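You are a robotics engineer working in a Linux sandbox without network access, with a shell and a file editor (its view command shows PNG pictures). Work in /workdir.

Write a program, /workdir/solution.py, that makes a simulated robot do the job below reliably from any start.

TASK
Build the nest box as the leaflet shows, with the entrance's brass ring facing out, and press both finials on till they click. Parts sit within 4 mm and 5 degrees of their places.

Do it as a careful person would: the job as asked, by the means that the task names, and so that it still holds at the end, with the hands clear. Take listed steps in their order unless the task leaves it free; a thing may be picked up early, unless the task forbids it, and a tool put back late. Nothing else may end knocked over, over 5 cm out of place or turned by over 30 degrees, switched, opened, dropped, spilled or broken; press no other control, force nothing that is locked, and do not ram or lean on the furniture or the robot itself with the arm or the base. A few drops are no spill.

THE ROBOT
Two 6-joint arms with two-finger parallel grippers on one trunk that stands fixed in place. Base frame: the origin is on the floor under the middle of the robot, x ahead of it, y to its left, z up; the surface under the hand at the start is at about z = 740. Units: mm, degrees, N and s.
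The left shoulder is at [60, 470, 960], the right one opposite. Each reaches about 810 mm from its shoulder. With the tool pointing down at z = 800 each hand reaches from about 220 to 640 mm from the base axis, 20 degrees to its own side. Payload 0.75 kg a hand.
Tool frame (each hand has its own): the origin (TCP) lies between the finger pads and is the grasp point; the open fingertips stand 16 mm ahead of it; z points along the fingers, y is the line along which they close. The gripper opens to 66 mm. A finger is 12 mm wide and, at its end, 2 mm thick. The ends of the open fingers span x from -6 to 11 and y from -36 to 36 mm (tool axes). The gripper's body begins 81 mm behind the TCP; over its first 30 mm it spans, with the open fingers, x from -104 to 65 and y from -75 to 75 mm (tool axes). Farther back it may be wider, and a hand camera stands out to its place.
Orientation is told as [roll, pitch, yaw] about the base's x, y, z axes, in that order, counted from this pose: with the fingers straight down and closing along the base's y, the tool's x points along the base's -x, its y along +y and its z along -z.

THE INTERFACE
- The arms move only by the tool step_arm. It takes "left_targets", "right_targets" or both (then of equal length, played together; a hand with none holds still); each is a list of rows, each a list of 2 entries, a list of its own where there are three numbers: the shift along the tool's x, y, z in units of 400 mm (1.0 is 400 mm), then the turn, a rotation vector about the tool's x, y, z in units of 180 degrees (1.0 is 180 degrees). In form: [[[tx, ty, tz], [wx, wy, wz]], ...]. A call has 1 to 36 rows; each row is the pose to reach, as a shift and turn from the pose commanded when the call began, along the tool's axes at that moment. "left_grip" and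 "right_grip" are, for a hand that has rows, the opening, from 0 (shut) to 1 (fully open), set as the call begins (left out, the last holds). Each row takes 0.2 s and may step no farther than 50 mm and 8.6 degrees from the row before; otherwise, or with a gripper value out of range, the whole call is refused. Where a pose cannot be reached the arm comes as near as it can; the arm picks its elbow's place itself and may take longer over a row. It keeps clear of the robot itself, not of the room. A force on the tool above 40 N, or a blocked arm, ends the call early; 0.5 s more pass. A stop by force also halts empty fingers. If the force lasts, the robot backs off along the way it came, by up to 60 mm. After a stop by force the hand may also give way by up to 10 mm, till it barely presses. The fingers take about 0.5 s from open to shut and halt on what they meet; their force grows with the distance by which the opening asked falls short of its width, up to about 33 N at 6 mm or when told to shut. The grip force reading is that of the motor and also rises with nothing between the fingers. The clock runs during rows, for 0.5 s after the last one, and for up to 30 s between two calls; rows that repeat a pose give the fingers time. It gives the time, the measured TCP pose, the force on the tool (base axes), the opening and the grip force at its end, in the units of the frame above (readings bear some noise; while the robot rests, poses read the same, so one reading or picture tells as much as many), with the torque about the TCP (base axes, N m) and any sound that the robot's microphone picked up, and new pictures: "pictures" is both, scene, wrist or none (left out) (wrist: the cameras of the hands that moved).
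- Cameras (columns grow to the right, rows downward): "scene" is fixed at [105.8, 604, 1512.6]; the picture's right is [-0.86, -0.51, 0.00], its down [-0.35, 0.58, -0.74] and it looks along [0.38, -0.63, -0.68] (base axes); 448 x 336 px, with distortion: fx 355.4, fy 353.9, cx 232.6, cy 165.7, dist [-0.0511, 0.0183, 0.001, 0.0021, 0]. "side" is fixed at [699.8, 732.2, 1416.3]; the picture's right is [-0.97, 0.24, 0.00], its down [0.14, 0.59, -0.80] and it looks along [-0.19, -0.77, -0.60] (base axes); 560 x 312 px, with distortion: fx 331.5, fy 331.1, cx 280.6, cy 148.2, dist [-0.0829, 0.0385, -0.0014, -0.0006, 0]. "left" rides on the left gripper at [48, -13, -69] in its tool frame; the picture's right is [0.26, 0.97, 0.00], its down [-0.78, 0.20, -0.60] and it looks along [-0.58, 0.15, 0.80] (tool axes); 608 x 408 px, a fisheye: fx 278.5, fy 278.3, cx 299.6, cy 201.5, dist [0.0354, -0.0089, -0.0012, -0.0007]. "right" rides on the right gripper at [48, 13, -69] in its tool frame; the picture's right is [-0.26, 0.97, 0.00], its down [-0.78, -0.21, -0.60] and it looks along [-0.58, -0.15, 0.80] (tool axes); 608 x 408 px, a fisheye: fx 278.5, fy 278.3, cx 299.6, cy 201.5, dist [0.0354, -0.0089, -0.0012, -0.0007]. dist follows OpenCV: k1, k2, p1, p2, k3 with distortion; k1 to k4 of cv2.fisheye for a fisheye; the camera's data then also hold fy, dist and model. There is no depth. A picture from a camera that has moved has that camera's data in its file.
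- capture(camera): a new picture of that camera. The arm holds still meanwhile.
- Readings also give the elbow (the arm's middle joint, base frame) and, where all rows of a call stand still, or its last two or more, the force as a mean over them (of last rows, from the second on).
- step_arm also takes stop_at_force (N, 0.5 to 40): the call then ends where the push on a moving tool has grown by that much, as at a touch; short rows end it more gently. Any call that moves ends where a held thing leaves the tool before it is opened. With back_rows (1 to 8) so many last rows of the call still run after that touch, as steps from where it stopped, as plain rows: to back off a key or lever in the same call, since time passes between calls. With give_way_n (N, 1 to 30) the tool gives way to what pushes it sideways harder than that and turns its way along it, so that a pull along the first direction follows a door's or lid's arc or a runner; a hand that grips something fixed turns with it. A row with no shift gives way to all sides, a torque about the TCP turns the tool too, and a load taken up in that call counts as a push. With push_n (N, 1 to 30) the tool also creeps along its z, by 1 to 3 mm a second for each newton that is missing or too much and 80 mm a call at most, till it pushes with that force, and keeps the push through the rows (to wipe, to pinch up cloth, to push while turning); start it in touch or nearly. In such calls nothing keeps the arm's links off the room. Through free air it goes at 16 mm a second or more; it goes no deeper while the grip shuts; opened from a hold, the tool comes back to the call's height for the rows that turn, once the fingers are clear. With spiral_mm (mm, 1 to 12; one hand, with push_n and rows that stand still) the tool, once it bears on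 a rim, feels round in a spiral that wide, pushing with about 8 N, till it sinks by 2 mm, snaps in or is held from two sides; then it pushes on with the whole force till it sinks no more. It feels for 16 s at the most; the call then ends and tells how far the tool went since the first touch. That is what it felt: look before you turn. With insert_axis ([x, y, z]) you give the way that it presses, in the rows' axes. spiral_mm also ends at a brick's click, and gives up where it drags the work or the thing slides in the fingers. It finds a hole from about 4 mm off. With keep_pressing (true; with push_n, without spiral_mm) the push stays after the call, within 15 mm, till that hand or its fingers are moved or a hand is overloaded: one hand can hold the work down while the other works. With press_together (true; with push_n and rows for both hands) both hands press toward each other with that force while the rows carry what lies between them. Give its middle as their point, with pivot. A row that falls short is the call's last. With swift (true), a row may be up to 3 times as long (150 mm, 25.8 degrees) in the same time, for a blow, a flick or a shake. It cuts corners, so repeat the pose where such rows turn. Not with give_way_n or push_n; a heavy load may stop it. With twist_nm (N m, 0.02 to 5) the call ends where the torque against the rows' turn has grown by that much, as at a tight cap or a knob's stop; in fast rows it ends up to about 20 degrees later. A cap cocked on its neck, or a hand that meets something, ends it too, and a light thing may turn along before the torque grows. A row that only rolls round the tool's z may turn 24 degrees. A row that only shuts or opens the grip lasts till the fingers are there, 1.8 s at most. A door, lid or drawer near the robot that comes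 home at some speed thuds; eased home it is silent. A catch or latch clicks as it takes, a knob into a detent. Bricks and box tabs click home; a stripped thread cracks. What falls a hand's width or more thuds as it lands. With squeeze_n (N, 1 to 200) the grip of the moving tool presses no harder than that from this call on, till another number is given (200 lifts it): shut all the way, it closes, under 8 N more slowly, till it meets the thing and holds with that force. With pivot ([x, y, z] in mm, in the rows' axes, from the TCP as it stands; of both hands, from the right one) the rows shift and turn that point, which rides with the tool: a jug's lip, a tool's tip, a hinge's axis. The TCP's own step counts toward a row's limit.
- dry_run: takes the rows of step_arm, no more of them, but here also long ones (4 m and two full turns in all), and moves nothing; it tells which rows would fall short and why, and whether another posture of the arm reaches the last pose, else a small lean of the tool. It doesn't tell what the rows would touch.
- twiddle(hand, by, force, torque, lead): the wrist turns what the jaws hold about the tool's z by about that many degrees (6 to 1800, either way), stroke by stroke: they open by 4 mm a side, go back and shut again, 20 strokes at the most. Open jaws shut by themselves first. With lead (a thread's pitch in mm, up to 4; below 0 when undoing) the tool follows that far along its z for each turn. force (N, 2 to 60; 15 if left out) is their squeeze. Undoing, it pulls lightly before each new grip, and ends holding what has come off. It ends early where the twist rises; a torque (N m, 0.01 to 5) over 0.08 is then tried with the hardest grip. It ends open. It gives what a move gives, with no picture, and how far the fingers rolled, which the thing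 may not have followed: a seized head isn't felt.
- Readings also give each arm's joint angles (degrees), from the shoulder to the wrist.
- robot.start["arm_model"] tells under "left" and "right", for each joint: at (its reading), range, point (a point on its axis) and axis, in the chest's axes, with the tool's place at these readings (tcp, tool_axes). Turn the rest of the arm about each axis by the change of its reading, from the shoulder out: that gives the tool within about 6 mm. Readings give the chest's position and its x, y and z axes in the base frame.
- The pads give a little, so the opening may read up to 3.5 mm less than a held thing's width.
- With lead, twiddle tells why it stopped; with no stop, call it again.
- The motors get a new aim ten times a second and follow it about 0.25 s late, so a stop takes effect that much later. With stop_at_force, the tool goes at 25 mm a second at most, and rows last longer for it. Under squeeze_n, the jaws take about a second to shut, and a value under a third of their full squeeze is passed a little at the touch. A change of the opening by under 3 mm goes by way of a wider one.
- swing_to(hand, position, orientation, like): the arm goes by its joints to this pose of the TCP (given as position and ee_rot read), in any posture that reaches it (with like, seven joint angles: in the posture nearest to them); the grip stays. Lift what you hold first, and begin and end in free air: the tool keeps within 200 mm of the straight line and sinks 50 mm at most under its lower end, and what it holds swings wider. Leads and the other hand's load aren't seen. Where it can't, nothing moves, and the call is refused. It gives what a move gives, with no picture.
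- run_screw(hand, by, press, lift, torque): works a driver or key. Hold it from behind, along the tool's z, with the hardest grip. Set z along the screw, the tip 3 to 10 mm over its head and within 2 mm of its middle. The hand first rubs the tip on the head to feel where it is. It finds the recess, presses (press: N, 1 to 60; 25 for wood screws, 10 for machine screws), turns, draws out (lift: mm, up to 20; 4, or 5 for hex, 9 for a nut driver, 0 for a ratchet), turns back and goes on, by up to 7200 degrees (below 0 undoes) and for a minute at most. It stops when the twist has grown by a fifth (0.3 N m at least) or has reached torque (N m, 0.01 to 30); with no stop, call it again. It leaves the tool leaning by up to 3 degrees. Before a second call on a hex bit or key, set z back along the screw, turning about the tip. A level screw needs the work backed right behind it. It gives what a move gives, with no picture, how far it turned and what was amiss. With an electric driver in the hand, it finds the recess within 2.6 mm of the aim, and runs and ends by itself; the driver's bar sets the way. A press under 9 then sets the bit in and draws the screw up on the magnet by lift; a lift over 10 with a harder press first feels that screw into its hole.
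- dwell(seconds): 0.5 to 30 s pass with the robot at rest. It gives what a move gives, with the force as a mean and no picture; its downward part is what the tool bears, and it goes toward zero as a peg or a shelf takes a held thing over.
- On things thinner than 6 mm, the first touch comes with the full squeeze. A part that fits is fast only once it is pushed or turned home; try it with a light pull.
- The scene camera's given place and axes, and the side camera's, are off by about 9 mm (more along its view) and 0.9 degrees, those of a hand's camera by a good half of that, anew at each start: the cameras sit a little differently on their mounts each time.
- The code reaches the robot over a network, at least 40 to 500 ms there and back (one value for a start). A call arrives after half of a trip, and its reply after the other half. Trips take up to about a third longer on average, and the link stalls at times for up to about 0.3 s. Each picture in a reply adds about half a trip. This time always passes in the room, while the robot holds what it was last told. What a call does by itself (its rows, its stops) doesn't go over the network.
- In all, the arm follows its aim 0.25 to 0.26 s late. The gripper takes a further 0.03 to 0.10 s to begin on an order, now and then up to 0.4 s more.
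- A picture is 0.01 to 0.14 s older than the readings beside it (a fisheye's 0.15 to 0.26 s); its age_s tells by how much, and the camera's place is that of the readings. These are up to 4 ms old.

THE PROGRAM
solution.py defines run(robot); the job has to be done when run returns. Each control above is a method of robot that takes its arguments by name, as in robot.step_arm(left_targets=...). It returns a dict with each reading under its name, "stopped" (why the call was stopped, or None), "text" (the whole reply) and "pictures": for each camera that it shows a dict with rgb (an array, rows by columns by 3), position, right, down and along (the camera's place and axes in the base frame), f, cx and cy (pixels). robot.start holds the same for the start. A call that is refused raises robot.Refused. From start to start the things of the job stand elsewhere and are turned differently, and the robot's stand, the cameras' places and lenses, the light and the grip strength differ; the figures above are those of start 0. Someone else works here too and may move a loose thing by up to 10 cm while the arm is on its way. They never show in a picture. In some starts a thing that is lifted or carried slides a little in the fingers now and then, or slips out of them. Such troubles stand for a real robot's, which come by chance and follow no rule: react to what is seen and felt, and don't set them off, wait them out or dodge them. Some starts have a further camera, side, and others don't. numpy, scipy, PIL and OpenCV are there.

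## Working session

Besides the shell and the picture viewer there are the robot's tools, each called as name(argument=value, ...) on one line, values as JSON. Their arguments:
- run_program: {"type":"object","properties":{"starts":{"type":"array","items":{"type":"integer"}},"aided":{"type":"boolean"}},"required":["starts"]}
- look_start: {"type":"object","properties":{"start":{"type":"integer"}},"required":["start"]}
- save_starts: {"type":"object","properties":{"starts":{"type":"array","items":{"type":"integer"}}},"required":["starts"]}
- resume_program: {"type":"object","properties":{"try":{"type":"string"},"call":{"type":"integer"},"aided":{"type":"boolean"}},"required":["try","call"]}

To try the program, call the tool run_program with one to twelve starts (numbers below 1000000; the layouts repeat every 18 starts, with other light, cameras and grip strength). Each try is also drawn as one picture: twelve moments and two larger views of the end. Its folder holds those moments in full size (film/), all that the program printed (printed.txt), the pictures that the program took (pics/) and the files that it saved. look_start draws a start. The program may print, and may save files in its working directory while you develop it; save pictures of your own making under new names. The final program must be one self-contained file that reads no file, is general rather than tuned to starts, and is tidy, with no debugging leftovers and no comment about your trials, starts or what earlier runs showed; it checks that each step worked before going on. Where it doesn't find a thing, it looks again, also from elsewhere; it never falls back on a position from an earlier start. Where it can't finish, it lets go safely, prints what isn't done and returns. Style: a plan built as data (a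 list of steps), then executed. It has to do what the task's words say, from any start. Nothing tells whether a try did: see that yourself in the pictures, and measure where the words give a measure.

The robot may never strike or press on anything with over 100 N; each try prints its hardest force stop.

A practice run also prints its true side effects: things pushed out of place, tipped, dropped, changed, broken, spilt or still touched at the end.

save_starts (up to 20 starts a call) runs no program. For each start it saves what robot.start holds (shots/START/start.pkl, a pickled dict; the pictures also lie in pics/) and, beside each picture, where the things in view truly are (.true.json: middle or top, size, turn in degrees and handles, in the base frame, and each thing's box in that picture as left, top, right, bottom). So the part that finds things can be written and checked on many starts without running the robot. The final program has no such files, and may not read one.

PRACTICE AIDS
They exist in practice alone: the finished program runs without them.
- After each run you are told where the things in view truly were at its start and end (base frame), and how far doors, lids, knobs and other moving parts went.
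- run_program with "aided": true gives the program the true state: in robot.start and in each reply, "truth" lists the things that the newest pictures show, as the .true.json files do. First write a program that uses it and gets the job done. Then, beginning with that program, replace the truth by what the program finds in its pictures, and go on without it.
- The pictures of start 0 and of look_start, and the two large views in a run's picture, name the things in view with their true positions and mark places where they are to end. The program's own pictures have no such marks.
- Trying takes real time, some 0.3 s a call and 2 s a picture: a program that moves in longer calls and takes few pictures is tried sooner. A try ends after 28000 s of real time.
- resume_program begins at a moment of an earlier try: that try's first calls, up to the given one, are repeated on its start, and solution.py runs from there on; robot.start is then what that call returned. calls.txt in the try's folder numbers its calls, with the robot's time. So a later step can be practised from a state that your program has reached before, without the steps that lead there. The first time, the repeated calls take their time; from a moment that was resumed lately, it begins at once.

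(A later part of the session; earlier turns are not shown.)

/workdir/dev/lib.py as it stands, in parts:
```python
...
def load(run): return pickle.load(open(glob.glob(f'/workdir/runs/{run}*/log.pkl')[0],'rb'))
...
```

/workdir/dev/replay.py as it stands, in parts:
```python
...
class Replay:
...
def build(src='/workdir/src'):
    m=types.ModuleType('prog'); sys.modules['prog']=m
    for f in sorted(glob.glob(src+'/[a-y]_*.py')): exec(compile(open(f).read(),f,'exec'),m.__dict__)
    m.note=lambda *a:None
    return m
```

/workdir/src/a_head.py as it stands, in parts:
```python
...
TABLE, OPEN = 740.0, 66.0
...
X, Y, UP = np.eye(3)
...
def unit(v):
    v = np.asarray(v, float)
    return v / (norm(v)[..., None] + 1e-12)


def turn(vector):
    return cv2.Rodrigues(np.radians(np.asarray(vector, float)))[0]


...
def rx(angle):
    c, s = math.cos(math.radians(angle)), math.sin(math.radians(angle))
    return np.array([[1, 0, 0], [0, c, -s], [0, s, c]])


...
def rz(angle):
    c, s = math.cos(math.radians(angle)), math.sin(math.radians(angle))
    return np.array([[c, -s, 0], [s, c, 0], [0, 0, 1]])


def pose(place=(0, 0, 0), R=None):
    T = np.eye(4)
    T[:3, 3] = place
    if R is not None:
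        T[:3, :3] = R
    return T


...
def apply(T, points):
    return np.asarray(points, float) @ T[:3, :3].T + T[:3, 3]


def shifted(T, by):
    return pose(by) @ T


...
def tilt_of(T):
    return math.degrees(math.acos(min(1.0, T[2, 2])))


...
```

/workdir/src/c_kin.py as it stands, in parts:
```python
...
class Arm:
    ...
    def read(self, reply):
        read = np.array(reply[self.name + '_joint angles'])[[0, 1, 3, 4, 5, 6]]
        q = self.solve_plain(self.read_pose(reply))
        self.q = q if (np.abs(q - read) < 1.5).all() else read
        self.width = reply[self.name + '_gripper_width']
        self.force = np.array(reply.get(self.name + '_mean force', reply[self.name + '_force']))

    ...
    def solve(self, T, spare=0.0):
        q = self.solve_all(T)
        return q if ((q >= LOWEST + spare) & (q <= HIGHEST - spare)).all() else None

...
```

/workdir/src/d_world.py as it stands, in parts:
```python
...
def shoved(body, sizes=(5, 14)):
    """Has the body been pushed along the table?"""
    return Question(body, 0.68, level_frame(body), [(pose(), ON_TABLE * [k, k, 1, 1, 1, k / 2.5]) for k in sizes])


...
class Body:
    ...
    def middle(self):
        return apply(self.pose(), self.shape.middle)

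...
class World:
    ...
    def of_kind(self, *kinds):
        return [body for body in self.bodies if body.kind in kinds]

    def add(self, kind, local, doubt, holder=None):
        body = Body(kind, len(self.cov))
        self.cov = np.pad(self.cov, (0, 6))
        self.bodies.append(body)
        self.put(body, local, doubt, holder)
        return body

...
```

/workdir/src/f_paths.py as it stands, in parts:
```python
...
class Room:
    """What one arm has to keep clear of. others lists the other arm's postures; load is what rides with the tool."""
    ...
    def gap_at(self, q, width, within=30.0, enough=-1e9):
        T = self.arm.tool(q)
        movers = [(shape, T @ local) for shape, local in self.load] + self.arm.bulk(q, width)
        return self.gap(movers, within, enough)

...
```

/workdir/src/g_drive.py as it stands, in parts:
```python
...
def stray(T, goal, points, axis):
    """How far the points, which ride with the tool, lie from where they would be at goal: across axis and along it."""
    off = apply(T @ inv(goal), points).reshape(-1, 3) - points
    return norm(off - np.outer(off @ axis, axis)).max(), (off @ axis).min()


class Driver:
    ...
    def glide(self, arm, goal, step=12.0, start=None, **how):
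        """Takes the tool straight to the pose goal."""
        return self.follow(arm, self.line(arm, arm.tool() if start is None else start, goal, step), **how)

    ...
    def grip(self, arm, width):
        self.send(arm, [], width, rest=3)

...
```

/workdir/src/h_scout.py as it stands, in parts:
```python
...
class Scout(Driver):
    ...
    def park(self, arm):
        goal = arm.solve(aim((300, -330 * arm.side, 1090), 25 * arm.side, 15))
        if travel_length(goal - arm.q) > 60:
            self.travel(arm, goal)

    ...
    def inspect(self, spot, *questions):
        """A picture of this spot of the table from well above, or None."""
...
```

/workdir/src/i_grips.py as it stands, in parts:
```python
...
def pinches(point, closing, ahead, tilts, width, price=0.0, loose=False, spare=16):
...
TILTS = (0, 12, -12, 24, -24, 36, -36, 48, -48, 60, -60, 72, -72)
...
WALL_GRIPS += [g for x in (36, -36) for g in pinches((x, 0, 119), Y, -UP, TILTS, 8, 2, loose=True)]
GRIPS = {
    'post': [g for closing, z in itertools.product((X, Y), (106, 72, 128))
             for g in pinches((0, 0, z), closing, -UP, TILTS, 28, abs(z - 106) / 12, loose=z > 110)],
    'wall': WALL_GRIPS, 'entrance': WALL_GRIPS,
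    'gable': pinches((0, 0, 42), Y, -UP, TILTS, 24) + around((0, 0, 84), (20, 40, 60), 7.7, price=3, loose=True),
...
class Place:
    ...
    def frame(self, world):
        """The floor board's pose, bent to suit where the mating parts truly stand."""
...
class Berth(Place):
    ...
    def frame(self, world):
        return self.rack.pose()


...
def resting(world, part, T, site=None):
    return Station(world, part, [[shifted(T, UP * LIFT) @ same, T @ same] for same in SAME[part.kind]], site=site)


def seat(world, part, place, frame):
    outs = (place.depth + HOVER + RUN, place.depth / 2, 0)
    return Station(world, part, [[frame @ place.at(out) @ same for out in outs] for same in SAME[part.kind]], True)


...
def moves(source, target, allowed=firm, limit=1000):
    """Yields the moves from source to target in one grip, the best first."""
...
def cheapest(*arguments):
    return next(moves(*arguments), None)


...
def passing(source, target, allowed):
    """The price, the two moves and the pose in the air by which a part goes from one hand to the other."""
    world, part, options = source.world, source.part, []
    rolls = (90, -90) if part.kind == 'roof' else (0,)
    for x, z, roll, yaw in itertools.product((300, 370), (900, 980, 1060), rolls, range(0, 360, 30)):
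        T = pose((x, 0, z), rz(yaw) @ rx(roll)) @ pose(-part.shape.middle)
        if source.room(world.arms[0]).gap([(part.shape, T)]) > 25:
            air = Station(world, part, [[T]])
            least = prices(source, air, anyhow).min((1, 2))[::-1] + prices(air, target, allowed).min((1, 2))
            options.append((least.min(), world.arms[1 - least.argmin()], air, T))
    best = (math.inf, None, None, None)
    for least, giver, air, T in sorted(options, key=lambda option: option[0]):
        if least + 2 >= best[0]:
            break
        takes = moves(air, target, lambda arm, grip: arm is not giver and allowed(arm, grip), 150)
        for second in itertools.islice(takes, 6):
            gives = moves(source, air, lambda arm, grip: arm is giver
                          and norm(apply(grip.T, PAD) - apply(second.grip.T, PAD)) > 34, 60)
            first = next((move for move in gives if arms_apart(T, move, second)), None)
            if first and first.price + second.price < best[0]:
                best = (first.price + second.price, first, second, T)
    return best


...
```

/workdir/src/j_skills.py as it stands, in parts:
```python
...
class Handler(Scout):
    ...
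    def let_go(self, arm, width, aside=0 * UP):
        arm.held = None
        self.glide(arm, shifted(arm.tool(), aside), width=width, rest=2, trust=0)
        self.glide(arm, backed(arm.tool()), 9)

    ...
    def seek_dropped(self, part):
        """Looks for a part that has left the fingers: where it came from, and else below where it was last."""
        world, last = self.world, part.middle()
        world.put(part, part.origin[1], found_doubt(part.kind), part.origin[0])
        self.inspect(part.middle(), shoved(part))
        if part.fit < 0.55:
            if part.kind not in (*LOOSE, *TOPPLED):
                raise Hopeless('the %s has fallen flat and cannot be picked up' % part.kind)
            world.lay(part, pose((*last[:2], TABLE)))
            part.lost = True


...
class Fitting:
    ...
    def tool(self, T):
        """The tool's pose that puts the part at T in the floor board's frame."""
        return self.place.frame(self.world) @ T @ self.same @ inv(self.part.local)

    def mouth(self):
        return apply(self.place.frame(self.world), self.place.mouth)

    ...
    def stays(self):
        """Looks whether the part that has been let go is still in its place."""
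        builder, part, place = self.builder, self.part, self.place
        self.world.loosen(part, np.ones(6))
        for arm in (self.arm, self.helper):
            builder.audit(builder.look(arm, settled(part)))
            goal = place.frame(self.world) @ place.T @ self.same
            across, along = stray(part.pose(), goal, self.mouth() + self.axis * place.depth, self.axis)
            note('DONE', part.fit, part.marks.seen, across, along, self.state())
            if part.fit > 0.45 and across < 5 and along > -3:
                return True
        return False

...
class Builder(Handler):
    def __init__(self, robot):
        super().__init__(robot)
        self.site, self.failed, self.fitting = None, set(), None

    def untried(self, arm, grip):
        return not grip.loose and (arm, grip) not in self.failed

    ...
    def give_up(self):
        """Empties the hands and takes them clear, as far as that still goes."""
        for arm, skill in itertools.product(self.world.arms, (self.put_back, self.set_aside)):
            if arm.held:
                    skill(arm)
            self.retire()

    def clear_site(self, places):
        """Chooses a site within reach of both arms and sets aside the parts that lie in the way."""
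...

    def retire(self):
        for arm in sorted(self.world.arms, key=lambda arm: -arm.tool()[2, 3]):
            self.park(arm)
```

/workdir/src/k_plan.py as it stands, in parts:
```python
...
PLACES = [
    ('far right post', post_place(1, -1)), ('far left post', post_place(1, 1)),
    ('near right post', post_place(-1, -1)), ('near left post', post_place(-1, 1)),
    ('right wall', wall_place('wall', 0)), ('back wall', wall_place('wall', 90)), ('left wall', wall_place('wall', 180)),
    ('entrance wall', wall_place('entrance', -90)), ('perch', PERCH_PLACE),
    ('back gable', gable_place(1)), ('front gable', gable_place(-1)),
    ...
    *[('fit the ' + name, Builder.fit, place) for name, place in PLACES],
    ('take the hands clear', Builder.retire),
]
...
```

```bash
cd /workdir; cat src/e_find.py src/h_scout.py
```

```text
# ---------------------------------------------------------------- finding things

RACKS = {'post rack': ('post', [(x, 0, 20) for x in (-97.5, -32.5, 32.5, 97.5)], (-14, -14, 0), (14, 14, 140)),
         'wall rack': ('wall', [(0, y, 8) for y in (-75, -25, 25, 75)], (-47.5, -4, 20), (47.5, 4, 139)),
         'roof rack': ('roof', [(0, y, 8) for y in (-25, 25)], (-88, -5, 20), (88, 5, 110))}
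LOOSE = ('perch', 'gable', 'ridge', 'finial')
ANYWHERE = np.array([[180, -600], [880, -600], [880, 650], [180, 650]], np.float32)


def footprint(shape, *poses):
    return cv2.convexHull(np.vstack([apply(T, shape.corners)[:, :2] for T in poses]).astype(np.float32))[:, 0]


def apart(a, b):
    """About how far two convex outlines lie apart; below 0 where they overlap."""
    ways = unit(np.vstack([np.roll(outline, 1, 0) - outline for outline in (a, b)])[:, ::-1] * [1, -1])
    a, b = a @ ways.T, b @ ways.T
    return np.maximum(a.min(0) - b.max(0), b.min(0) - a.max(0)).max()


def depth_in(outline, points):
    """How far each point lies inside the convex outline."""
    inward = unit(np.roll(outline, -1, 0) - outline)[:, ::-1] * [-1, 1]
    return (points[..., :2] @ inward.T - (outline * inward).sum(1)).min(-1)


def table_grid(step, low=ANYWHERE.min(0), high=ANYWHERE.max(0)):
    return np.moveaxis(np.mgrid[low[0]:high[0]:step, low[1]:high[1]:step, TABLE:TABLE + 1][..., 0], 0, -1)


class View:
    """A picture and its readings. For each colour, a map tells where that colour is, where the bare table is, and
    where nothing can be told."""

    def __init__(self, arm, shot, reply):
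        self.arm, self.shot, self.reply = arm, shot, reply
        self.tone = np.log(cv2.GaussianBlur(shot.rgb.astype(np.float32), (0, 0), 0.8) + 8)

    def settle(self, world):
        """Notes where the camera is and blanks what is already known."""
        arm, shot = self.arm, self.shot
        self.back = inv(arm.camera()).astype(np.float32)
        self.open = np.zeros(shot.rgb.shape[:2], np.float32)
        cv2.circle(self.open, shot.centre.astype(int), 292, 1, -1)
        for shape, back, margin in world.screens(arm):
            self.blank(shape, inv(back), 3 if margin < 0 else 12)
        pixels = self.pixels(table_grid(12, (330, -400), (640, 450)))
        tones = shot.sample(self.tone, pixels)[shot.sample(self.open, pixels) > 0.9]
        if len(tones) > 60:
            arm.table_tone = np.median(tones[tones[:, 0] - tones[:, 1] < np.percentile(tones[:, 0] - tones[:, 1], 70)], 0)
        r, g, b = np.moveaxis(self.tone - arm.table_tone, -1, 0)
        warm, blue, light = r - g, b - g, (r + g + b) / 3
        self.colours = {'table': (np.abs(warm) < 0.08) & (blue < 0.05) & (light < 0.33) & (light > -0.8),
                        'white': (np.abs(warm - 0.05) < 0.08) & (light > 0.33), 'teal': warm < -0.2,
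                        'wood': (warm > 0.13) & (warm < 0.62), 'red': warm > 0.62}

    def blank(self, shape, T, margin):
        for corners in shape.hulls:
            ends = apply(T, corners)
            points = np.vstack([(ends + (ends[:, None] - ends) * part).reshape(-1, 3) for part in (0.25, 0.5)] + [ends])
            points = points[points[:, 2] > 0.25 * norm(points)]
            if len(points):
                hull = cv2.convexHull(self.shot.project(points).astype(np.int32))
                cv2.fillConvexPoly(self.open, hull, 0)
                cv2.polylines(self.open, [hull], True, 0, margin)

    def pixels(self, points):
        return self.shot.project(points.astype(np.float32) @ self.back[:3, :3].T + self.back[:3, 3]).astype(np.float32)

    def liking(self, colour):
        return self.open * (np.where(self.colours[colour], 1, -0.3) - 0.9 * self.colours['table']).astype(np.float32)


def table_outline(views):
    grid = table_grid(6)
    votes = sum(view.shot.sample(view.open * (view.colours['table'] - np.float32(0.3)), view.pixels(grid))
                for view in views)
    labels = cv2.connectedComponents(cv2.morphologyEx((votes > 0.5).astype(np.uint8), cv2.MORPH_OPEN, np.ones((5, 5))))[1]
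    bare = (labels > 0) & (np.bincount(labels.ravel())[labels] > 150)
    if not bare.any():
        raise Trouble('the table is not in sight')
    return cv2.convexHull(grid[bare][:, :2].astype(np.float32))[:, 0]


class Likeness:
    """What a thing looks like as it rests on the table; it looks the same again after a turn by period."""

    def __init__(self, shape, colour, period, rest=np.eye(4), coloured=slice(None)):
        self.shape, self.colour, self.period, self.rest = shape, colour, period, rest
        hulls = shape.hulls[coloured]
        random, sizes = np.random.default_rng(0), np.array([ConvexHull(h).area for h in hulls])
        picks = [hulls[i] for i in random.choice(len(hulls), 60, p=sizes / sizes.sum())]
        self.inner = np.array([random.dirichlet(np.full(len(h), 1.5 / len(h))) @ h * 0.8 + 0.2 * h.mean(0) for h in picks])
        outline = footprint(shape, rest)
        ways = circle((0, 0, 0), UP, 1, 16)[:, :2]
        self.halo = apply(inv(rest), np.pad(outline[(outline @ ways.T).argmax(0)] + 12 * ways, ((0, 0), (0, 1))))
        self.step = float(np.clip(shape.radius / 11, 6, 18))

    def poses(self, spots):
        """The poses for rows of x, y and yaw."""
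        T = np.tile(pose((0, 0, TABLE)), (len(spots), 1, 1))
        c, s = np.cos(np.radians(spots[:, 2])), np.sin(np.radians(spots[:, 2]))
        T[:, :2, 3], T[:, 0, 0], T[:, 1, 1], T[:, 1, 0], T[:, 0, 1] = spots[:, :2], c, c, s, -s
        return (T @ self.rest).astype(np.float32)

    def pixels(self, view, spots, points):
        T = self.poses(spots)
        return view.pixels(points.astype(np.float32) @ T[:, :3, :3].transpose(0, 2, 1) + T[:, None, :3, 3])

    def by_colour(self, views, spots, count=60):
        return np.array([view.shot.sample(view.like, self.pixels(view, spots, self.inner[:count])).mean(1)
                         for view in views])

    def rate(self, views, spots, blur):
        """For each view and spot, how well the colour and the edges agree, and how much bare table lies around."""
        colour, edges, halo = self.by_colour(views, spots), [], []
        for view in views:
            eye = apply(inv(view.back @ self.poses(spots[:1])[0]), np.zeros(3))
            points, tangents, _ = self.shape.outline(eye, 0.01)
            if blur < 4:
                keep = ~self.shape.hides(eye, points)
                points, tangents = points[keep], tangents[keep]
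            pick = np.linspace(0, len(points) - 1, 90).astype(int)
            pixels, ends = (self.pixels(view, spots, points[pick] + k * tangents[pick]) for k in (0, 1))
            u, v = np.moveaxis(unit(ends - pixels), -1, 0)
            grain = view.shot.sample(view.shot.grain(blur), pixels)
            agree = (grain[..., 0] * (v * v - u * u) - grain[..., 1] * 2 * u * v) * blur ** 0.5
            edges.append((agree * view.shot.sample(view.open, pixels)).mean(1))
            halo.append(view.shot.sample(view.open * view.colours['table'], self.pixels(view, spots, self.halo)).mean(1))
        return colour, np.array(edges), np.array(halo)

    def score(self, views, spots, blur):
        colour, edges, halo = self.rate(views, spots, blur)
        return (colour + 2 * edges + 0.5 * halo).sum(0)

    def hunt(self, views, table, taken=()):
        """The best pose on the table clear of the outlines taken, its score, and its best marks in any one view."""
        for view in views:
            view.like = view.liking(self.colour)
        table = cv2.convexHull(cv2.boxPoints(cv2.minAreaRect(table)))[:, 0]
        spots = table_grid(self.step, table.min(0), table.max(0)).reshape(-1, 3) * [1, 1, 0]
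        spots = spots[depth_in(table, spots) > 14]
        for outline in taken:
            spots = spots[depth_in(outline, spots) < 0]
        yaws = np.arange(0, self.period, math.degrees(self.step / self.shape.radius))
        rough = np.max([self.by_colour(views, spots + [0, 0, yaw], 8).sum(0) for yaw in yaws[::1 + len(yaws) // 5]], 0)
        spots = spots[np.argsort(-rough)[:min(300, (rough > 0.1).sum())]]
        if not len(spots):
            return None, 0, np.zeros(3)
        spots = (spots[:, None] + np.outer(yaws, UP)).reshape(-1, 3)
        spots = spots[np.argsort(-self.by_colour(views, spots, 20).sum(0))[:1200]]
        spots = spots[np.argsort(-self.score(views, spots, 4))]
        found, random = [], np.random.default_rng(0)
        size = np.array([1, 1, 57 / self.shape.radius]) * self.step
        while len(spots) and len(found) < 6:
            best = spots[0]
            spots = spots[norm((spots - best) / size) > 2.5]
            for share in (0.6, 0.3, 0.12):
                tries = np.vstack([best, best + share * size * random.normal(size=(80, 3))])
                scores = self.score(views, tries, 2)
                best = tries[scores.argmax()]
            found.append((scores.max(), best))
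        score, best = max(found, key=lambda option: option[0])
        marks = np.array(self.rate(views, best[None], 2))[..., 0]
        return self.poses(best[None])[0].astype(float), score, marks[:, (marks[0] + 2 * marks[1]).argmax()]


def rack_likeness(name):
    kind, places, low, high = RACKS[name]
    shape = Shape().box(SHAPES[name].low, SHAPES[name].high)
    for place in np.array(places):
        shape.box(place + low, place + high)
    return Likeness(shape.finish(), 'teal' if kind == 'roof' else 'wood', 180, coloured=slice(kind == 'roof', None))


def house_likeness(floor, parts):
    """The floor board with the parts that sit on it, turned by less than an eighth of a turn from how it stood."""
    shape, roofs = Shape().join(floor.shape, np.eye(4)), sum(part.kind == 'roof' for part in parts)
    for part in sorted(parts, key=lambda part: part.kind == 'roof'):
        shape.join(part.shape, part.local)
    return Likeness(shape.finish(), 'teal' if roofs else 'wood', 90, pose(R=rz(yaw_of(floor.pose()) - 45)),
                    slice(-roofs, None))


PANEL = Shape().prism([(-76, 0), (-73, 0), (79, 264), (76, 264)], -215, 215, axes=(0, 2, 1)).finish(40)
LIKENESS = {name: rack_likeness(name) for name in RACKS} | {
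    'leaflet': Likeness(PANEL, 'white', 360), 'floor': Likeness(SHAPES['floor'], 'wood', 90),
    'gable': Likeness(SHAPES['gable'], 'wood', 180), 'ridge': Likeness(SHAPES['ridge'], 'white', 180),
    'finial': Likeness(SHAPES['finial'], 'red', 1),
    'perch': Likeness(SHAPES['perch'], 'wood', 360, pose((9, 0, 6.6)))}
TOPPLED = {'post': Likeness(SHAPES['post'], 'wood', 360, pose((-68, 0, 14), ry(90))),
           'gable': Likeness(SHAPES['gable'], 'wood', 360, pose((0, 40, 12), rx(90))),
           'finial': Likeness(SHAPES['finial'], 'red', 360, pose((-16, 0, 10.6), ry(88)))}


# ---------------------------------------------------------------- looking around

STOCK = {'leaflet': 1, 'post rack': 1, 'wall rack': 1, 'roof rack': 1, 'ridge': 1, 'gable': 2, 'finial': 2, 'perch': 1}
LOOKOUTS = [(280, 270, 1070, 10, -12, 0), (370, 90, 1040, 50, 35, 160), (540, 130, 1030, 35, 45, 160),
            (660, 300, 1030, 15, 45, 160)]
NOWHERE = pose((0, 0, -5000))


class Scout(Driver):

    @property
    def floor(self):
        return self.world.of_kind('floor')[0]

    def park(self, arm):
        goal = arm.solve(aim((300, -330 * arm.side, 1090), 25 * arm.side, 15))
        if travel_length(goal - arm.q) > 60:
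            self.travel(arm, goal)

    def reach(self, arm, tools, width=None):
        """Goes to the first of these poses of the tool; the other arm makes way for them all."""
        world, other = self.world, self.world.other(arm)
        postures = [self.joints(arm, T) for T in tools]
        if not other.held:
            standing = [body for body in world.bodies if body is not arm.held]
            room, direct = Room(world, other, standing, postures), Room(world, arm, standing)
            ends = [(arm.q, direct.gap_at(arm.q, OPEN))]
            if room.gap_at(other.q, OPEN) < 15 or not direct.passable(arm.q, postures[0], OPEN, ends):
                self.park(other)
        self.travel(arm, postures[0], width)

    def face(self, arm, points, distance, cost, shun=(), others=None):
        """Takes the arm to a good place to see the points from; tells whether it has one."""
        q = vantage(self.world, arm, points, distance, cost, shun, others)
        if q is not None:
            self.travel(arm, q, OPEN)
        return q is not None

    def review(self, views):
        """Takes in the pictures once more, with all that is known by now; yields each in its turn."""
        world = self.world
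        for arm in world.arms:
            world.cov[arm.slot, arm.slot] += np.diag(0.2 * ARM_DOUBT) ** 2
        for view in views:
            world.read(view.reply)
            world.see(view.arm, view.shot)
            view.settle(world)
            yield view
        world.read(self.reply)
        world.table = table_outline(views)

    def hunt(self, likenesses, views):
        """The pose of a thing of one of these likenesses that is not yet known, or None."""
        taken = [footprint(body.shape, body.pose()) for body in self.world.bodies if body.middle()[2] > 0]
        options = [likeness.hunt(views, self.world.table, taken) for likeness in likenesses]
        note('  hunt', likenesses[0].colour, *[x for option in options for x in (*option[2][:2], option[1])])
        T, _, (colour, edges, _) = max(options, key=lambda option: option[1])
        return T if colour + 2 * edges > (0.6 if likenesses[0].shape is PANEL else 1.15) else None

    def take_stock(self, kinds, views):
        world = self.world
        for kind in kinds:
            for _ in range(STOCK[kind] - len(world.of_kind(kind))):
                T = self.hunt([LIKENESS[kind]], views)
                if T is None:
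                    break
                found = [world.add(kind, T, found_doubt(kind))]
                if kind in RACKS:
                    found += [world.add(RACKS[kind][0], pose(place), [0.7, 0.7, 0.3, 0.5, 0.5, 1], found[0])
                              for place in RACKS[kind][1]]
                for view, body in itertools.product(views, found):
                    view.blank(body.shape, view.back @ body.pose(), 5)

    def find_floor(self, views):
        options = [(*LIKENESS['floor'].hunt([view], self.world.table)[:2], view) for view in views]
        T, score, view = max(options, key=lambda option: option[1])
        if score > 1.8:
            self.world.add('floor', T @ pose(R=rz(-90 * round(yaw_of(T) / 90))), ON_TABLE * [25, 25, 1, 1, 1, 5])
            views.sort(key=lambda other: other is not view)

    def groove_marks(self, view, post):
        """For the post's x and y, how much this picture speaks for a groove on that side and not on the opposite one:
        the middle of a grooved side differs in tone from both its flanks."""
        rows = np.array([(10.3, 0, 140.2), (12, 0, 140.2)] + [(14.2, 0, z) for z in range(10, 136, 12)])
        marks = []
        for yaw in range(0, 360, 90):
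            points = apply(post.pose() @ pose(R=rz(yaw)), rows[:, None] + np.outer([-9.2, 9.2, -2.4, 0, 2.4], Y))
            pixels = view.pixels(points)
            shown = view.shot.inside(pixels) & ~self.world.hidden(view.arm, np.vstack(points)).reshape(-1, 5)
            shown = shown.all(1) & (norm(pixels[:, 0] - pixels[:, 1]) > 6)
            tone = view.shot.sample(view.tone, pixels)[..., 0]
            contrast = np.abs(tone[:, :2] - tone[:, 2:].mean(1, keepdims=True)).min(1)
            marks.append((np.minimum(contrast / 0.4, 1) - 0.4) @ (shown * np.where(rows[:, 2] > 140, 4, 1)))
        return np.subtract(marks[:2], marks[2:])

    def ring_marks(self, view, wall):
        """For each face of the wall, how much this picture speaks for a brass ring: it is yellower than the wood."""
        marks = []
        for y in (-4.5, 4.5):
            points = apply(wall.pose(), [circle((0, y, 102), (0, 1, 0), radius, 24) for radius in (20, 31)])
            pixels = view.pixels(points)
            shown = (view.shot.inside(pixels) & ~self.world.hidden(view.arm, np.vstack(points)).reshape(2, -1)).all(0)
            yellow = view.shot.sample(view.tone, pixels) @ [0.5, 0.5, -1]
            shown &= norm(pixels[0] - pixels[1]) > 3
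            marks.append(((yellow[0] - yellow[1]) / 0.15 - 0.4).clip(-0.6, 1)[shown].sum())
        return np.array(marks)

    def close_view(self, points, side):
        """Yields a picture of the points from that side and above, if an arm can get there."""
        arm = self.world.arms[int(points.mean(0)[1] < 0)]
        if self.face(arm, points, 220, lambda way: 100 * abs(way @ side + 0.7)):
            view = self.look(arm)
            view.settle(self.world)
            yield view

    def find_grooves(self, posts, views):
        """Finds which way each post's grooves face."""
        marks = sum(np.array([self.groove_marks(view, post) for post in posts]) for view in views)
        note('votes', *marks)
        for number, axis in np.ndindex(marks.shape):
            sides = [posts[number].pose() @ pose(R=rz(90 * axis + half)) for half in (0, 180)]
            for T in sorted(sides, key=lambda T: T[0, 0]):
                if abs(marks[number, axis]) < 8 and T[2, 0] > -0.5:
                    for view in self.close_view(apply(T, [(15, 0, 110), (11, 0, 141)]), T[:3, 0]):
                        marks += [self.groove_marks(view, post) for post in posts]
                        note('votes', *marks)
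        for post, (x, y) in zip(posts, np.where(marks > 0, 1, -1)):
            self.world.relabel(post, 'post', math.degrees(math.atan2(y, x)) - 45)

    def find_entrance(self, views):
        """Finds which wall is the entrance, and which face its ring is on."""
        walls = self.world.of_kind('wall')
        marks = sum(np.array([self.ring_marks(view, wall) for wall in walls]) for view in self.review(views))
        for number, face in sorted(np.ndindex(marks.shape), key=lambda index: -marks[index]):
            if marks.max() < 25:
                T = walls[number].pose() @ pose((0, 0, 102), rz(180 * face))
                for view in self.close_view(apply(T, circle((0, -5, 0), Y, 20, 8)), -T[:3, 1]):
                    marks += [self.ring_marks(view, wall) for wall in walls]
        note('rings', *marks)
        if marks.max() <= 15:
            raise Trouble('could not tell which wall is the entrance')
        number, face = np.unravel_index(marks.argmax(), marks.shape)
        self.world.relabel(walls[number], 'entrance', 180 * face)

    def further_views(self, views):
        """Yields new pictures of the spots on the table that the views show least."""
        world = self.world
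        spots = table_grid(40).reshape(-1, 3)
        spots = spots[depth_in(world.table, spots) > 20]
        for body in world.bodies:
            if body.middle()[2] > 0:
                spots = spots[depth_in(footprint(body.shape, body.pose()), spots) < -10]
        while len(spots):
            shown = sum(view.shot.sample(view.open, view.pixels(spots[None]))[0] for view in views)
            spot = spots[(shown + (spots[:, 0] - 500).clip(0) / 150).argmin()]
            spots = spots[norm(spots - spot) > 130]
            view = self.inspect(spot)
            if view:
                yield view

    def inspect(self, spot, *questions):
        """A picture of this spot of the table from well above, or None."""
        for arm in sorted(self.world.arms, key=lambda arm: norm(arm.shoulder - spot)):
            if not arm.held:
                if not self.world.other(arm).held:
                    self.park(self.world.other(arm))
                if self.face(arm, spot, 290, lambda way: 60 * (1 + way[2])):
                    view = self.look(arm, *questions)
                    view.settle(self.world)
                    return view
        return None

    def survey(self):
        """Finds all the parts, and with them how the arms and their cameras truly stand."""
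        world = self.world
        world.forget()
        views = [self.photo(arm) for arm in world.arms]
        for arm in world.arms:
            self.park(world.other(arm))
            for x, y, z, heading, tilt, roll in LOOKOUTS:
                self.travel(arm, arm.solve(aim((x, -y * arm.side, z), heading * arm.side, tilt, roll * arm.side), -3))
                views.append(self.photo(arm))
        self.identify(views)

    def identify(self, views):
        world = self.world
        list(self.review(views))
        for view in itertools.chain([None], itertools.islice(self.further_views(views), 10)):
            views += [view] if view else []
            if not world.of_kind('floor'):
                self.find_floor(views)
                list(self.review(views))
            self.take_stock(['leaflet', *RACKS], views)
            if all(world.of_kind(kind) for kind in RACKS) and not world.of_kind('entrance'):
                self.find_grooves(world.of_kind('post'), self.review(views))
                self.find_entrance(views)
            self.take_stock(STOCK, views)
            missing = [kind for kind, count in (STOCK | {'floor': 1}).items()
                       if kind != 'leaflet' and len(world.of_kind(kind)) < count]
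            if not missing:
                list(self.review(views))
                return
        raise Trouble('could not find: ' + ', '.join(missing))

    def audit(self, view):
        """Marks the loose things that the picture should show and does not."""
        world = self.world
        doubtful = [body for body in world.of_kind('floor', *LOOSE)
                    if body.holder is None and body.marks.seen > 15 and body.fit < 0.55]
        if doubtful:
            view.settle(world)
        for body in doubtful:
            likeness, T = LIKENESS[body.kind], body.pose()
            points = apply(T, likeness.inner)
            body.local = NOWHERE
            pixels = view.pixels(points)
            pixels = pixels[view.shot.inside(pixels) & ~world.hidden(view.arm, points)]
            body.local = T
            if len(pixels) > 25:
                body.lost |= view.shot.sample(view.colours['table'].astype(np.float32), pixels[None]).mean() > 0.4

    def relocate(self, part):
        """Finds a thing anew that is not where it was."""
        world, before = self.world, part.pose()
        riders = [body for body in world.bodies if body.holder is part]
        likenesses = [each[part.kind] for each in (LIKENESS, TOPPLED) if part.kind in each]
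        likenesses = [house_likeness(part, riders)] if riders else likenesses
        for arm in world.arms:
            if arm.tool()[2, 3] < TABLE + 130 and not arm.held:
                self.glide(arm, shifted(arm.tool(), UP * 70))
        first = self.inspect(before[:3, 3] * [1, 1, 0] + UP * TABLE)
        world.put(part, NOWHERE, ON_TABLE)
        views = []
        for view in filter(None, itertools.chain([first], itertools.islice(self.further_views(views), 10))):
            view.settle(world)
            views.append(view)
            T = self.hunt(likenesses, views)
            if T is not None:
                break
        else:
            raise Hopeless('could not find the %s again' % part.kind)
        world.lay(part, T @ pose(R=rz(90 * round(yaw_of(inv(T) @ before) / 90))) if part is self.floor else T)
        world.weigh(view.arm, view.shot, [swapped(part)] if part.kind in ('post', 'perch') else [])
        part.lost = False
        note('RELOCATED', part.kind, before[:3, 3], part.pose()[:3, 3], part.fit, part.pose()[:3, 2])
        if part.kind == 'post':
            view.settle(world)
            self.find_grooves([part], [view])
```

```bash
cd /workdir/dev; cat replay.py; cat t38.py; cat dbg.py; cat drop.py; cat aid.py; grep -n "TROUBLE\|RELOC\|FIT\|PASS" ../runs/021_start74/notes.txt | head -30
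```

```text
"""feeds the logged replies of a run to a build of the program"""
from lib import *
import shutil
class Over(BaseException): pass
class Replay:
    class Refused(Exception): pass
    def __init__(s,run,upto=10**9): s.log=load(run); s.start=s.log[0][2]; s.n=0; s.upto=upto
    def __getattr__(s,name):
        def f(**kw):
            s.n+=1
            if s.n>=min(len(s.log),s.upto): raise Over
            assert s.log[s.n][0]==name,(s.n,name,s.log[s.n][0])
            return s.log[s.n][2]
        return f
def build(src='/workdir/src'):
    m=types.ModuleType('prog'); sys.modules['prog']=m
    for f in sorted(glob.glob(src+'/[a-y]_*.py')): exec(compile(open(f).read(),f,'exec'),m.__dict__)
    m.note=lambda *a:None
    return m
from replay import *
m=build('/workdir/bak/src20'); R=Replay(sys.argv[1]); route=m.Room.route
def r2(room,start,goal,width):
    try: return route(room,start,goal,width)
    except m.Trouble:
        pickle.dump((room,start,goal,width),open('/tmp/route_%s.pkl'%sys.argv[1],'wb')); raise Over
m.Room.route=r2
try: m.run(R)
except Over: print('over',R.n)
import pickle, time, os
np.set_printoptions(suppress=True,linewidth=200,precision=1)
class Tap:
    def __init__(s,robot): s.r=robot; s.start=robot.start; s.Refused=robot.Refused; s.log=[('start',{},robot.start)]
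    def __getattr__(s,n):
        def f(**kw):
            r=getattr(s.r,n)(**kw); s.log.append((n,kw,r))
            odd=[k for k in r if not k.startswith(('left_','right_','chest','left joints','right joints','stopped in')) and k not in('time','text','stopped','pictures','truth','taken','stops so far')]
            if r.get('stopped') or odd: note('  !',r.get('stopped'),{k:r[k] for k in odd})
            return r
        return f
def keep(d,name):
    w=d.world; st=dict(cov=w.cov,table=w.table,arms=[{k:v for k,v in a.__dict__.items() if k not in('held','grip')} for a in w.arms],
        bodies=[(b.kind,b.local,None if b.holder is None else b.holder.name if isinstance(b.holder,Arm) else w.bodies.index(b.holder),b.home) for b in w.bodies])
    pickle.dump(st,open(name+'.pkl','wb')); note('KEPT',name,'time',d.reply['time'])
def note(*a):
    def f(x): return round(float(x),2) if isinstance(x,float) else tuple(map(f,x)) if isinstance(x,tuple) else x
    with open('notes.txt','a') as o: print(len(TAPPED.log)-1,*map(f,a),file=o)
    if a[0]=='STEP': keep(D,f'k{a[1]}')
    if a[0]=='STEP' and a[1]==globals().get('LAST',99): raise SystemExit
Plain,plain_run=Builder,run
class Builder(Plain):
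    def __init__(d,r):
        global D
        D=d; Plain.__init__(d,r)
    def look(d,arm,*q):
        v=Plain.look(d,arm,*q); n=len(d.robot.log)-1
        cv2.imwrite(f'o{n:04d}.jpg',overlay(d.world,arm,v.shot,1.5,f'{n} {arm.name}')[...,::-1])
        bad=[f'{b.kind}:{b.fit*100:.0f}/{b.marks.seen}' for b in d.world.bodies if b.marks.seen>25 and b.fit<.5]
        if bad: note('   poor',*bad)
        return v
def run(robot):
    global TAPPED
    TAPPED=Tap(robot); t0=time.time(); pickle.dump(robot.start,open('start.pkl','wb'))
    try: plain_run(TAPPED)
    except SystemExit: pass
    except Exception as e:
        import traceback; note(traceback.format_exc()); print('FAILED',repr(e))
    finally:
        keep(D,'last'); pickle.dump(TAPPED.log,open('log.pkl','wb')); print('real',round(time.time()-t0),'cpu',round(time.process_time()))
DROPPED=set()
_lift=Builder.lift
def lift(d,arm):
    _lift(d,arm); part=arm.held; w=d.world
    if part.kind not in DROP or part.kind in DROPPED or (part.kind!='post' and not any(b.home is not None for b in w.bodies)): return
    if part.kind=='post' and int(abs(d.robot.start['left_position'][1]*10))%2: return
    rnd=np.random.default_rng(int(abs(d.robot.start['left_position'][0]*10))+len(DROPPED)); room=Room(w,arm)
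    others=[footprint(b.shape,b.pose()) for b in w.bodies if b is not part]+[footprint(HOUSE,d.floor.pose())]
    for k in range(20000):
        T=pose((rnd.uniform(330,650),rnd.uniform(-500,600),0),rz(rnd.uniform(0,360))@rx(rnd.uniform(55,80) if part.kind!='ridge' else rnd.uniform(0,60)))@pose(-part.shape.middle)
        T[2,3]+=TABLE+25-apply(T,part.shape.corners)[:,2].min(); tool=T@inv(part.local)
        if arm.strain(tool)>8: continue
        o=footprint(part.shape,T)
        if not on_table(w,o,50) or min(apart(o,x) for x in others)<55-k/800 or room.gap_at(arm.solve(tool),OPEN)<18: continue
        DROPPED.add(part.kind); note('TROUBLE-DROP',part.kind,apply(T,part.shape.middle)); d.reach(arm,[tool]); d.grip(arm,OPEN); d.glide(arm,backed(arm.tool())); d.grip(arm,0)
    note('TROUBLE-NODROP',part.kind)
Builder.lift=lift
DROP=('post','gable','finial','perch','ridge')
def truth_scene(things):
    out=[];posts=[];walls=[];roofs=[]
    for t in things:
        n=t['name'];c=np.array(t['centre'],float);y=t['yaw']
        if 'floor' in n: out.append(['floor',pose(c-[0,0,9],rz(y))])
        elif 'post' in n: out.append(['post',pose(c-[0,0,68],rz(y))]);posts.append(c)
        elif 'wall' in n: out.append(['entrance' if 'entr' in n else 'wall',pose(c-[0,0,69],rz(y))]);walls.append(c)
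        elif 'gable' in n: out.append(['gable',pose([c[0],c[1],740],rz(y))])
        elif 'roof' in n: out.append(['roof',pose(c-[0,0,55])]);roofs.append(c)
        elif 'ridge' in n: out.append(['ridge',pose([c[0],c[1],740],rz(y))])
        elif 'finial' in n: out.append(['finial',pose([c[0],c[1],740])])
        elif 'perch' in n: out.append(['perch',pose([c[0],c[1],746.6],rz(y+90))@pose([9,0,0])])
    if len(posts)==4: out.append(['post rack',pose([*np.mean(posts,0)[:2],740])])
    if len(walls)==4: out.append(['wall rack',pose([*np.mean(walls,0)[:2],740])])
    if len(roofs)==2: out.append(['roof rack',pose([*np.mean(roofs,0)[:2],740])])
    return out
def seed(world,things):
    for k,T in truth_scene(things):
        d=np.array([.7,.7,.3,.5,.5,1]) if k in('post','wall','entrance','roof','perch') else ON_TABLE*.7
        world.add(k,T,d)
def overlay(world,arm,shot,z=1.5,text=''):
    im=cv2.resize(shot.rgb,None,fx=z,fy=z,interpolation=cv2.INTER_CUBIC)
    for b,t in world.traces(arm,shot,[0,1]+world.bodies,0.016).items():
        col=(0,255,255) if not isinstance(b,Body) else (0,255,0) if b.fit>=.5 else (255,0,255)
        for u,v in t.pixels: cv2.circle(im,(int((u+.5)*z*4-2),int((v+.5)*z*4-2)),3,col,-1,cv2.LINE_AA,2)
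    cv2.putText(im,text,(4,16),0,.5,(255,255,0),1)
    return im
31:46 FIT post 1.1 left [377.4 215.1 828. ] z [ 0.   0.4 -0.9] [  6.    0.  112.1]
36:53 TROUBLE-DROP post [604.6 455.7 806.8]
37:59 TROUBLE-DROP post [442.1 550.2 802. ]
38:65 TROUBLE the post left the fingers
52:90 RELOCATED post [376.9 522.2 740. ] [517.9 628.7 754. ] 0.85 [-0.7 -0.7 -0. ]
58:97 FIT post 1.6 left [442.  215.  828.1] z [ 0.  -0.4 -0.9] [  0.5   0.  114.5]
75:119 FIT post 0.1 left [507.3 215.  827.8] z [ 0.  0. -1.] [  0.  -3. 114.]
92:141 FIT post 1.3 left [572.  215.2 827.7] z [ 0.  -0.4 -0.9] [ -6.    0.  112.1]
110:164 TROUBLE found no way to take the post to its place
111:164 TROUBLE found no way to take the post to its place
112:164 TROUBLE found no way to take the post to its place
113:164 TROUBLE found no way to take the post to its place
114:164 TROUBLE found no way to take the post to its place
115:164 TROUBLE found no way to take the post to its place
```

```bash
cd /workdir/dev; cat > t40.py <<'E'
# load a kept world (k*.pkl / last.pkl) into a build, to test planning offline
from replay import *
def world_of(m,run,name='last'):
    R=Replay(run); b=m.Builder(R); w=b.world
    st=pickle.load(open(f'/workdir/runs/{run}/{name}.pkl','rb'))
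    for a,d in zip(w.arms,st['arms']): a.__dict__.update(d)
    for k,l,h,home in st['bodies']:
        x=w.add(k,l,np.ones(6)); x.home=home
    for x,(k,l,h,home) in zip(w.bodies,st['bodies']):
        x.holder=None if h is None else w.bodies[h] if not isinstance(h,str) else next(a for a in w.arms if a.name==h)
    w.cov=st['cov']; w.table=st['table']
    return b
if __name__=='__main__':
  m=build(); import time
  for run in sys.argv[1:]:
    b=world_of(m,run); w=b.world
    part=next(p for p in w.of_kind('post') if abs(p.pose()[2,2])<.5)
    print(run,part.middle().round(),part.pose()[:3,2].round(2),part.pose()[:3,0].round(2))
    src=m.resting(w,part,part.pose())
    ms=list(m.moves(src,src,m.anyhow))
    print(' takes',len(ms),[(x.arm.name,round(x.price,1),x.grip.T[:3,2].round(1).tolist(),round(m.apply(x.grip.T,m.PAD)[2])) for x in ms[:6]])
    for x in w.of_kind('post'): x.holder, x.local = (x.holder,x.local) if x is part else (None,m.NOWHERE)
    for name,place in m.PLACES[:4]:
        t0=time.time(); tg=m.seat(w,part,place,place.frame(w)); d=m.cheapest(src,tg); p=m.passing(src,tg,m.firm)
        print('  ',name,d and round(d.price,1),round(p[0],1),round(time.time()-t0,1))
E
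python t40.py 021_start74 021_start84 021_start85 021_start87
```

```text
021_start74 [469. 581. 754.] [-0.72 -0.69 -0.  ] [ 0.69 -0.72 -0.  ]
 takes 2 [('left', np.float64(11.1), [0.0, -1.0, -0.3], 72), ('left', np.float64(11.7), [0.0, -1.0, -0.3], 72)]
   far right post 9.9 inf 0.7
   far left post None inf 0.4
   near right post 11.7 inf 0.8
   near left post None inf 0.4
021_start84 [441. 553. 754.] [-0.99 -0.13 -0.  ] [-0. -0.  1.]
 takes 0 []
   far right post None inf 1.1
   far left post None inf 0.8
   near right post None inf 1.3
   near left post None inf 0.8
021_start85 [561. 507. 754.] [ 0.72 -0.69 -0.  ] [0.69 0.72 0.  ]
 takes 4 [('left', np.float64(7.5), [0.0, -1.0, -0.3], 72), ('left', np.float64(8.2), [0.0, -1.0, -0.3], 72), ('left', np.float64(15.2), [0.0, -1.0, -0.3], 106), ('left', np.float64(20.5), [0.0, -1.0, -0.3], 106)]
   far right post 8.2 inf 0.7
   far left post None inf 0.4
   near right post 9.8 inf 0.9
   near left post None inf 0.2
021_start87 [648. 466. 754.] [-0.21  0.98 -0.  ] [-0.  0.  1.]
 takes 12 [('left', np.float64(12.7), [-1.0, 0.0, -0.3], 106), ('left', np.float64(12.8), [-1.0, 0.0, -0.3], 106), ('left', np.float64(14.1), [-1.0, 0.0, -0.3], 128), ('left', np.float64(14.4), [-1.0, 0.0, -0.3], 128), ('left', np.float64(15.4), [-0.9, 0.0, -0.5], 106), ('left', np.float64(16.4), [-0.9, 0.0, -0.5], 106)]
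   far right post 9.1 inf 1.5
   far left post 9.2 inf 1.2
   near right post None inf 1.1
   near left post None inf 0.7
```

```bash
cd /workdir; python - <<'E'
import re
p='src/i_grips.py'; s=open(p).read()
s=s.replace("""    'post': [g for closing, z in itertools.product((X, Y), (106, 72, 128))
             for g in pinches((0, 0, z), closing, -UP, TILTS, 28, abs(z - 106) / 12, loose=z > 110)],
    'wall'""","""    'post': POST_GRIPS, 'wall'""")
s=s.replace("""GRIPS = {
    'post'""","""POST_GRIPS = [g for closing, z in itertools.product((X, Y), (106, 72, 128))
              for g in pinches((0, 0, z), closing, -UP, TILTS, 28, abs(z - 106) / 12, loose=z > 110)]
POST_GRIPS += [g for closing, z in itertools.product((X, Y), (40, 65))
               for g in pinches((0, 0, z), closing, -UP, (75, -75, 90, -90, 110, -110), 28, loose=True)]
GRIPS = {
    'post'""")
s=s.replace("""    rolls = (90, -90) if part.kind == 'roof' else (0,)
    for x, z, roll, yaw in itertools.product((300, 370), (900, 980, 1060), rolls, range(0, 360, 30)):
        T = pose((x, 0, z), rz(yaw) @ rx(roll)) @ pose(-part.shape.middle)
""","""    leans = [90 * X, -90 * X] if part.kind == 'roof' else [0 * X]
    if tilt_of(part.pose()) > 45:
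        leans += [angle * unit(np.cross(part.pose()[2, :3], UP)) for angle in (40, 80)]
    for x, z, lean, yaw in itertools.product((300, 370), (900, 980, 1060), leans, range(0, 360, 30)):
        T = pose((x, 0, z), rz(yaw) @ turn(lean)) @ pose(-part.shape.middle)
""")
open(p,'w').write(s)
E
cd dev; python t40.py 021_start74 021_start84 021_start85 021_start87
```

```text
021_start74 [469. 581. 754.] [-0.72 -0.69 -0.  ] [ 0.69 -0.72 -0.  ]
 takes 14 [('left', np.float64(4.7), [0.0, -1.0, -0.3], 40), ('left', np.float64(5.1), [0.0, -1.0, -0.3], 40), ('left', np.float64(5.1), [0.0, -1.0, -0.0], 40), ('left', np.float64(5.1), [0.0, -1.0, -0.0], 65), ('left', np.float64(5.8), [0.0, -1.0, -0.3], 65), ('left', np.float64(6.3), [0.0, -1.0, -0.3], 65)]
   far right post 9.9 6.2 1.6
   far left post None 10.1 1.6
   near right post 11.7 6.0 2.0
   near left post None 7.3 1.7
021_start84 [441. 553. 754.] [-0.99 -0.13 -0.  ] [-0. -0.  1.]
 takes 6 [('left', np.float64(5.1), [-1.0, 0.0, -0.0], 40), ('left', np.float64(5.1), [-1.0, 0.0, -0.0], 65), ('left', np.float64(7.6), [-0.9, 0.0, 0.3], 40), ('left', np.float64(7.6), [-0.9, 0.0, 0.3], 65), ('left', np.float64(8.1), [-1.0, 0.0, -0.3], 40), ('left', np.float64(10.9), [-1.0, 0.0, -0.3], 65)]
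   far right post None 7.4 0.9
   far left post None 8.5 0.9
   near right post None 7.4 1.7
   near left post None 7.2 1.7
021_start85 [561. 507. 754.] [ 0.72 -0.69 -0.  ] [0.69 0.72 0.  ]
 takes 16 [('left', np.float64(3.8), [0.0, -1.0, -0.3], 65), ('left', np.float64(3.9), [0.0, -1.0, -0.3], 40), ('left', np.float64(3.9), [0.0, -1.0, -0.3], 40), ('left', np.float64(3.9), [0.0, -1.0, -0.3], 65), ('left', np.float64(5.2), [0.0, -1.0, -0.0], 65), ('left', np.float64(5.2), [0.0, -1.0, -0.0], 65)]
   far right post 8.2 5.1 0.8
   far left post None 8.8 1.0
   near right post 9.8 4.2 0.9
   near left post None 6.9 0.8
021_start87 [648. 466. 754.] [-0.21  0.98 -0.  ] [-0.  0.  1.]
 takes 17 [('left', np.float64(12.7), [-1.0, 0.0, -0.3], 106), ('left', np.float64(12.8), [-1.0, 0.0, -0.3], 106), ('left', np.float64(14.1), [-1.0, 0.0, -0.3], 128), ('left', np.float64(14.4), [-1.0, 0.0, -0.3], 128), ('left', np.float64(15.4), [-0.9, 0.0, -0.5], 106), ('left', np.float64(16.4), [-0.9, 0.0, -0.5], 106)]
   far right post 9.1 12.0 1.1
   far left post 9.2 20.6 4.5
   near right post None 12.2 1.6
   near left post None 18.4 1.8
```

```bash
cd /workdir; python - <<'E'
def sub(p,a,b):
    s=open(p).read(); assert s.count(a)==1,(p,a,s.count(a)); open(p,'w').write(s.replace(a,b))
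sub('src/i_grips.py',"(75, -75, 90, -90, 110, -110), 28, loose=True)]","(75, -75, 90, -90, 110, -110), 28, 2, loose=True)]")
sub('src/j_skills.py',"stray(part.pose(), goal, self.mouth() + self.axis * place.depth, self.axis)","stray(part.pose(), goal, self.mouth(), self.axis)")
sub('src/j_skills.py',"""                self.fitting = None
                self.let_go(arm, arm.grip.open)
                self.seek_dropped(part)
""","""                self.fitting = arm.held = None
                self.grip(arm, arm.grip.loosed)
                self.seek_dropped(part)
""")
sub('src/j_skills.py',"""        self.inspect(part.middle(), shoved(part))
        if part.fit""","""        self.retire()
        self.inspect(part.middle(), shoved(part))
        if part.fit""")
sub('src/j_skills.py',"""
    def retire(self):
        for arm in sorted(self.world.arms, key=lambda arm: -arm.tool()[2, 3]):
            self.park(arm)
""","")
sub('src/h_scout.py',"""    def reach(self, arm, tools, width=None):""","""    def retire(self):
        for arm in sorted(self.world.arms, key=lambda arm: -arm.tool()[2, 3]):
            self.park(arm)

    def reach(self, arm, tools, width=None):""")
sub('src/h_scout.py',"""            if arm.tool()[2, 3] < TABLE + 130 and not arm.held:
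                self.glide(arm, shifted(arm.tool(), UP * 70))
""","""            higher = arm.solve(shifted(arm.tool(), UP * 70))
            if arm.tool()[2, 3] < TABLE + 130 and not arm.held and higher is not None:
                if Room(world, arm, [part]).gap_at(higher, arm.width) > 10:
                    self.glide(arm, arm.tool(higher))
""")
sub('src/k_plan.py',"Builder.retire","Builder.retire")
E
tail -5 src/j_skills.py; sed -n '/^3[0-9][0-9] \|^4[0-9][0-9] \|^5[0-9][0-9] /p' runs/021_start86/notes.txt | grep -v "poor\|hover\|  in \|push\|watched\|felt\|tap\|held\|at grip\|seated\|sighted" | sed -n 1,60p | cut -c1-170
```

```text
                move = cheapest(source, Station(world, floor, [[blend(floor.pose(), goal, 0.5), goal]]))
                if move:
                    self.drag(move, goal)
                    break
        raise Trouble('the floor board could not be brought within reach')
304   width 11.8 30.0
306 TROUBLE-NODROP perch
315   half [-11.2  -1.3   1.1  -0.2   0.2   0. ]
323 DONE 0.96 64 0.44 -1.5 [-1.5 -0.1  0.   0.2 -1.  -0.7]
323 STEP 10
323 KEPT k10 time 831.5
323 FIT gable 5.1 right [ 655.6 -112.2  791.5] z [ 0.4  0.6 -0.7] [-3.9  0.  49.6]
328   width 23.2 30.2
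330 TROUBLE-DROP gable [ 486.  -484.8  803.8]
336 TROUBLE the gable left the fingers
342   hunt wood 0.91 0.07 1.55 0.58 0.55 2.05
342 RELOCATED gable [ 435.5 -550.4  740. ] [ 483.6 -450.8  752. ] 0.84 [ 0. -1. -0.]
342 MOVE gable right 0.09 [-3.  0. 50.] [ 514.8 -176.   791.5] [ 490. -150.] 180.0
351   width 23.0 30.2
357   down [ 2.2 -0.6  0.  -0.1 -0.3  0. ]
361 MOVED 0.8 [ 2.  -0.9 -0.   0.  -0.  -0. ]
361 FIT gable 2.6 right [ 488.  -149.1  791.5] z [ 0.6  0.  -0.8] [ 7.1  0.  46.7]
367   width 22.9 29.8
384 DONE 0.76 424 0.17 -0.94 [-0.1 -0.1  0.8  0.  -0.1  0. ]
384 STEP 11
384 KEPT k11 time 1027.8
384 MOVE gable right 4.96 [ 0.   7.4 88.2] [ 485.4 -502.2  752. ] [ 490. -510.] 180.0
390   width 7.0 30.5
394 TROUBLE the gable left the fingers
398 MOVE gable right 4.91 [ 0.   7.4 88.2] [ 484.7 -532.2  753.7] [ 490. -540.] 180.0
403   width 7.0 30.2
410   down [-1.4 -0.1 -0.7 -0.2  0.1 -0.1]
414 MOVED 0.92 [-1.5 -0.  -0.   0.  -0.  -0.3]
414 FIT gable 1.1 right [ 491.5 -540.   791.5] z [-0.4 -0.  -0.9] [-6.   0.  48.1]
419   width 23.2 29.8
429   half [ 2.7 -0.6  7.6 -0.3 -0.8  0. ]
444 DONE 0.8 359 0.45 -0.59 [0.1 0.3 0.6 0.  0.  0.2]
444 STEP 12
444 KEPT k12 time 1193.4
444 FIT roof 0.6 right [ 485.  -288.5  802.8] z [ 0. -0. -1.] [ 3.  0. 94.]
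449   width 9.5 30.2
467 DONE 0.82 153 0.51 -0.4 [ 0.1  0.1  0.1 -0.2  0.3 -0.1]
467 STEP 13
467 KEPT k13 time 1245.1
467 PASS right 1.33 2.59 [ 252.4   27.5 1060. ] [ 0.2  0.  -1. ] [0.2 0.  1. ]
474   width 9.4 30.5
484   width 9.7 30.0
502 DONE 0.92 262 0.36 -0.47 [-0.2  0.3  0.3  0.2  0.1 -0.4]
502 STEP 14
502 KEPT k14 time 1337.5
502 FIT ridge 0.9 left [640.7 477.4 751. ] z [ 0.2 -0.4 -0.9] [ 6.   0.  20.1]
509   width 44.6 29.6
511 TROUBLE-DROP ridge [641.   94.5 780.3]
517 TROUBLE the ridge left the fingers
520   ! None {'heard': 'thud'}
524   hunt white 0.94 0.6 2.51
524 RELOCATED ridge [611.4 132.6 740. ] [641.9  83.1 740. ] 0.9 [0. 0. 1.]
524 TROUBLE found no way to take the ridge to its place
524 TROUBLE found no way to take the ridge to its place
524 TROUBLE found no way to take the ridge to its place
524 TROUBLE found no way to take the ridge to its place
524 TROUBLE found no way to take the ridge to its place
524 GIVE UP Traceback (most recent call last):
525 KEPT last time 1447.7
```

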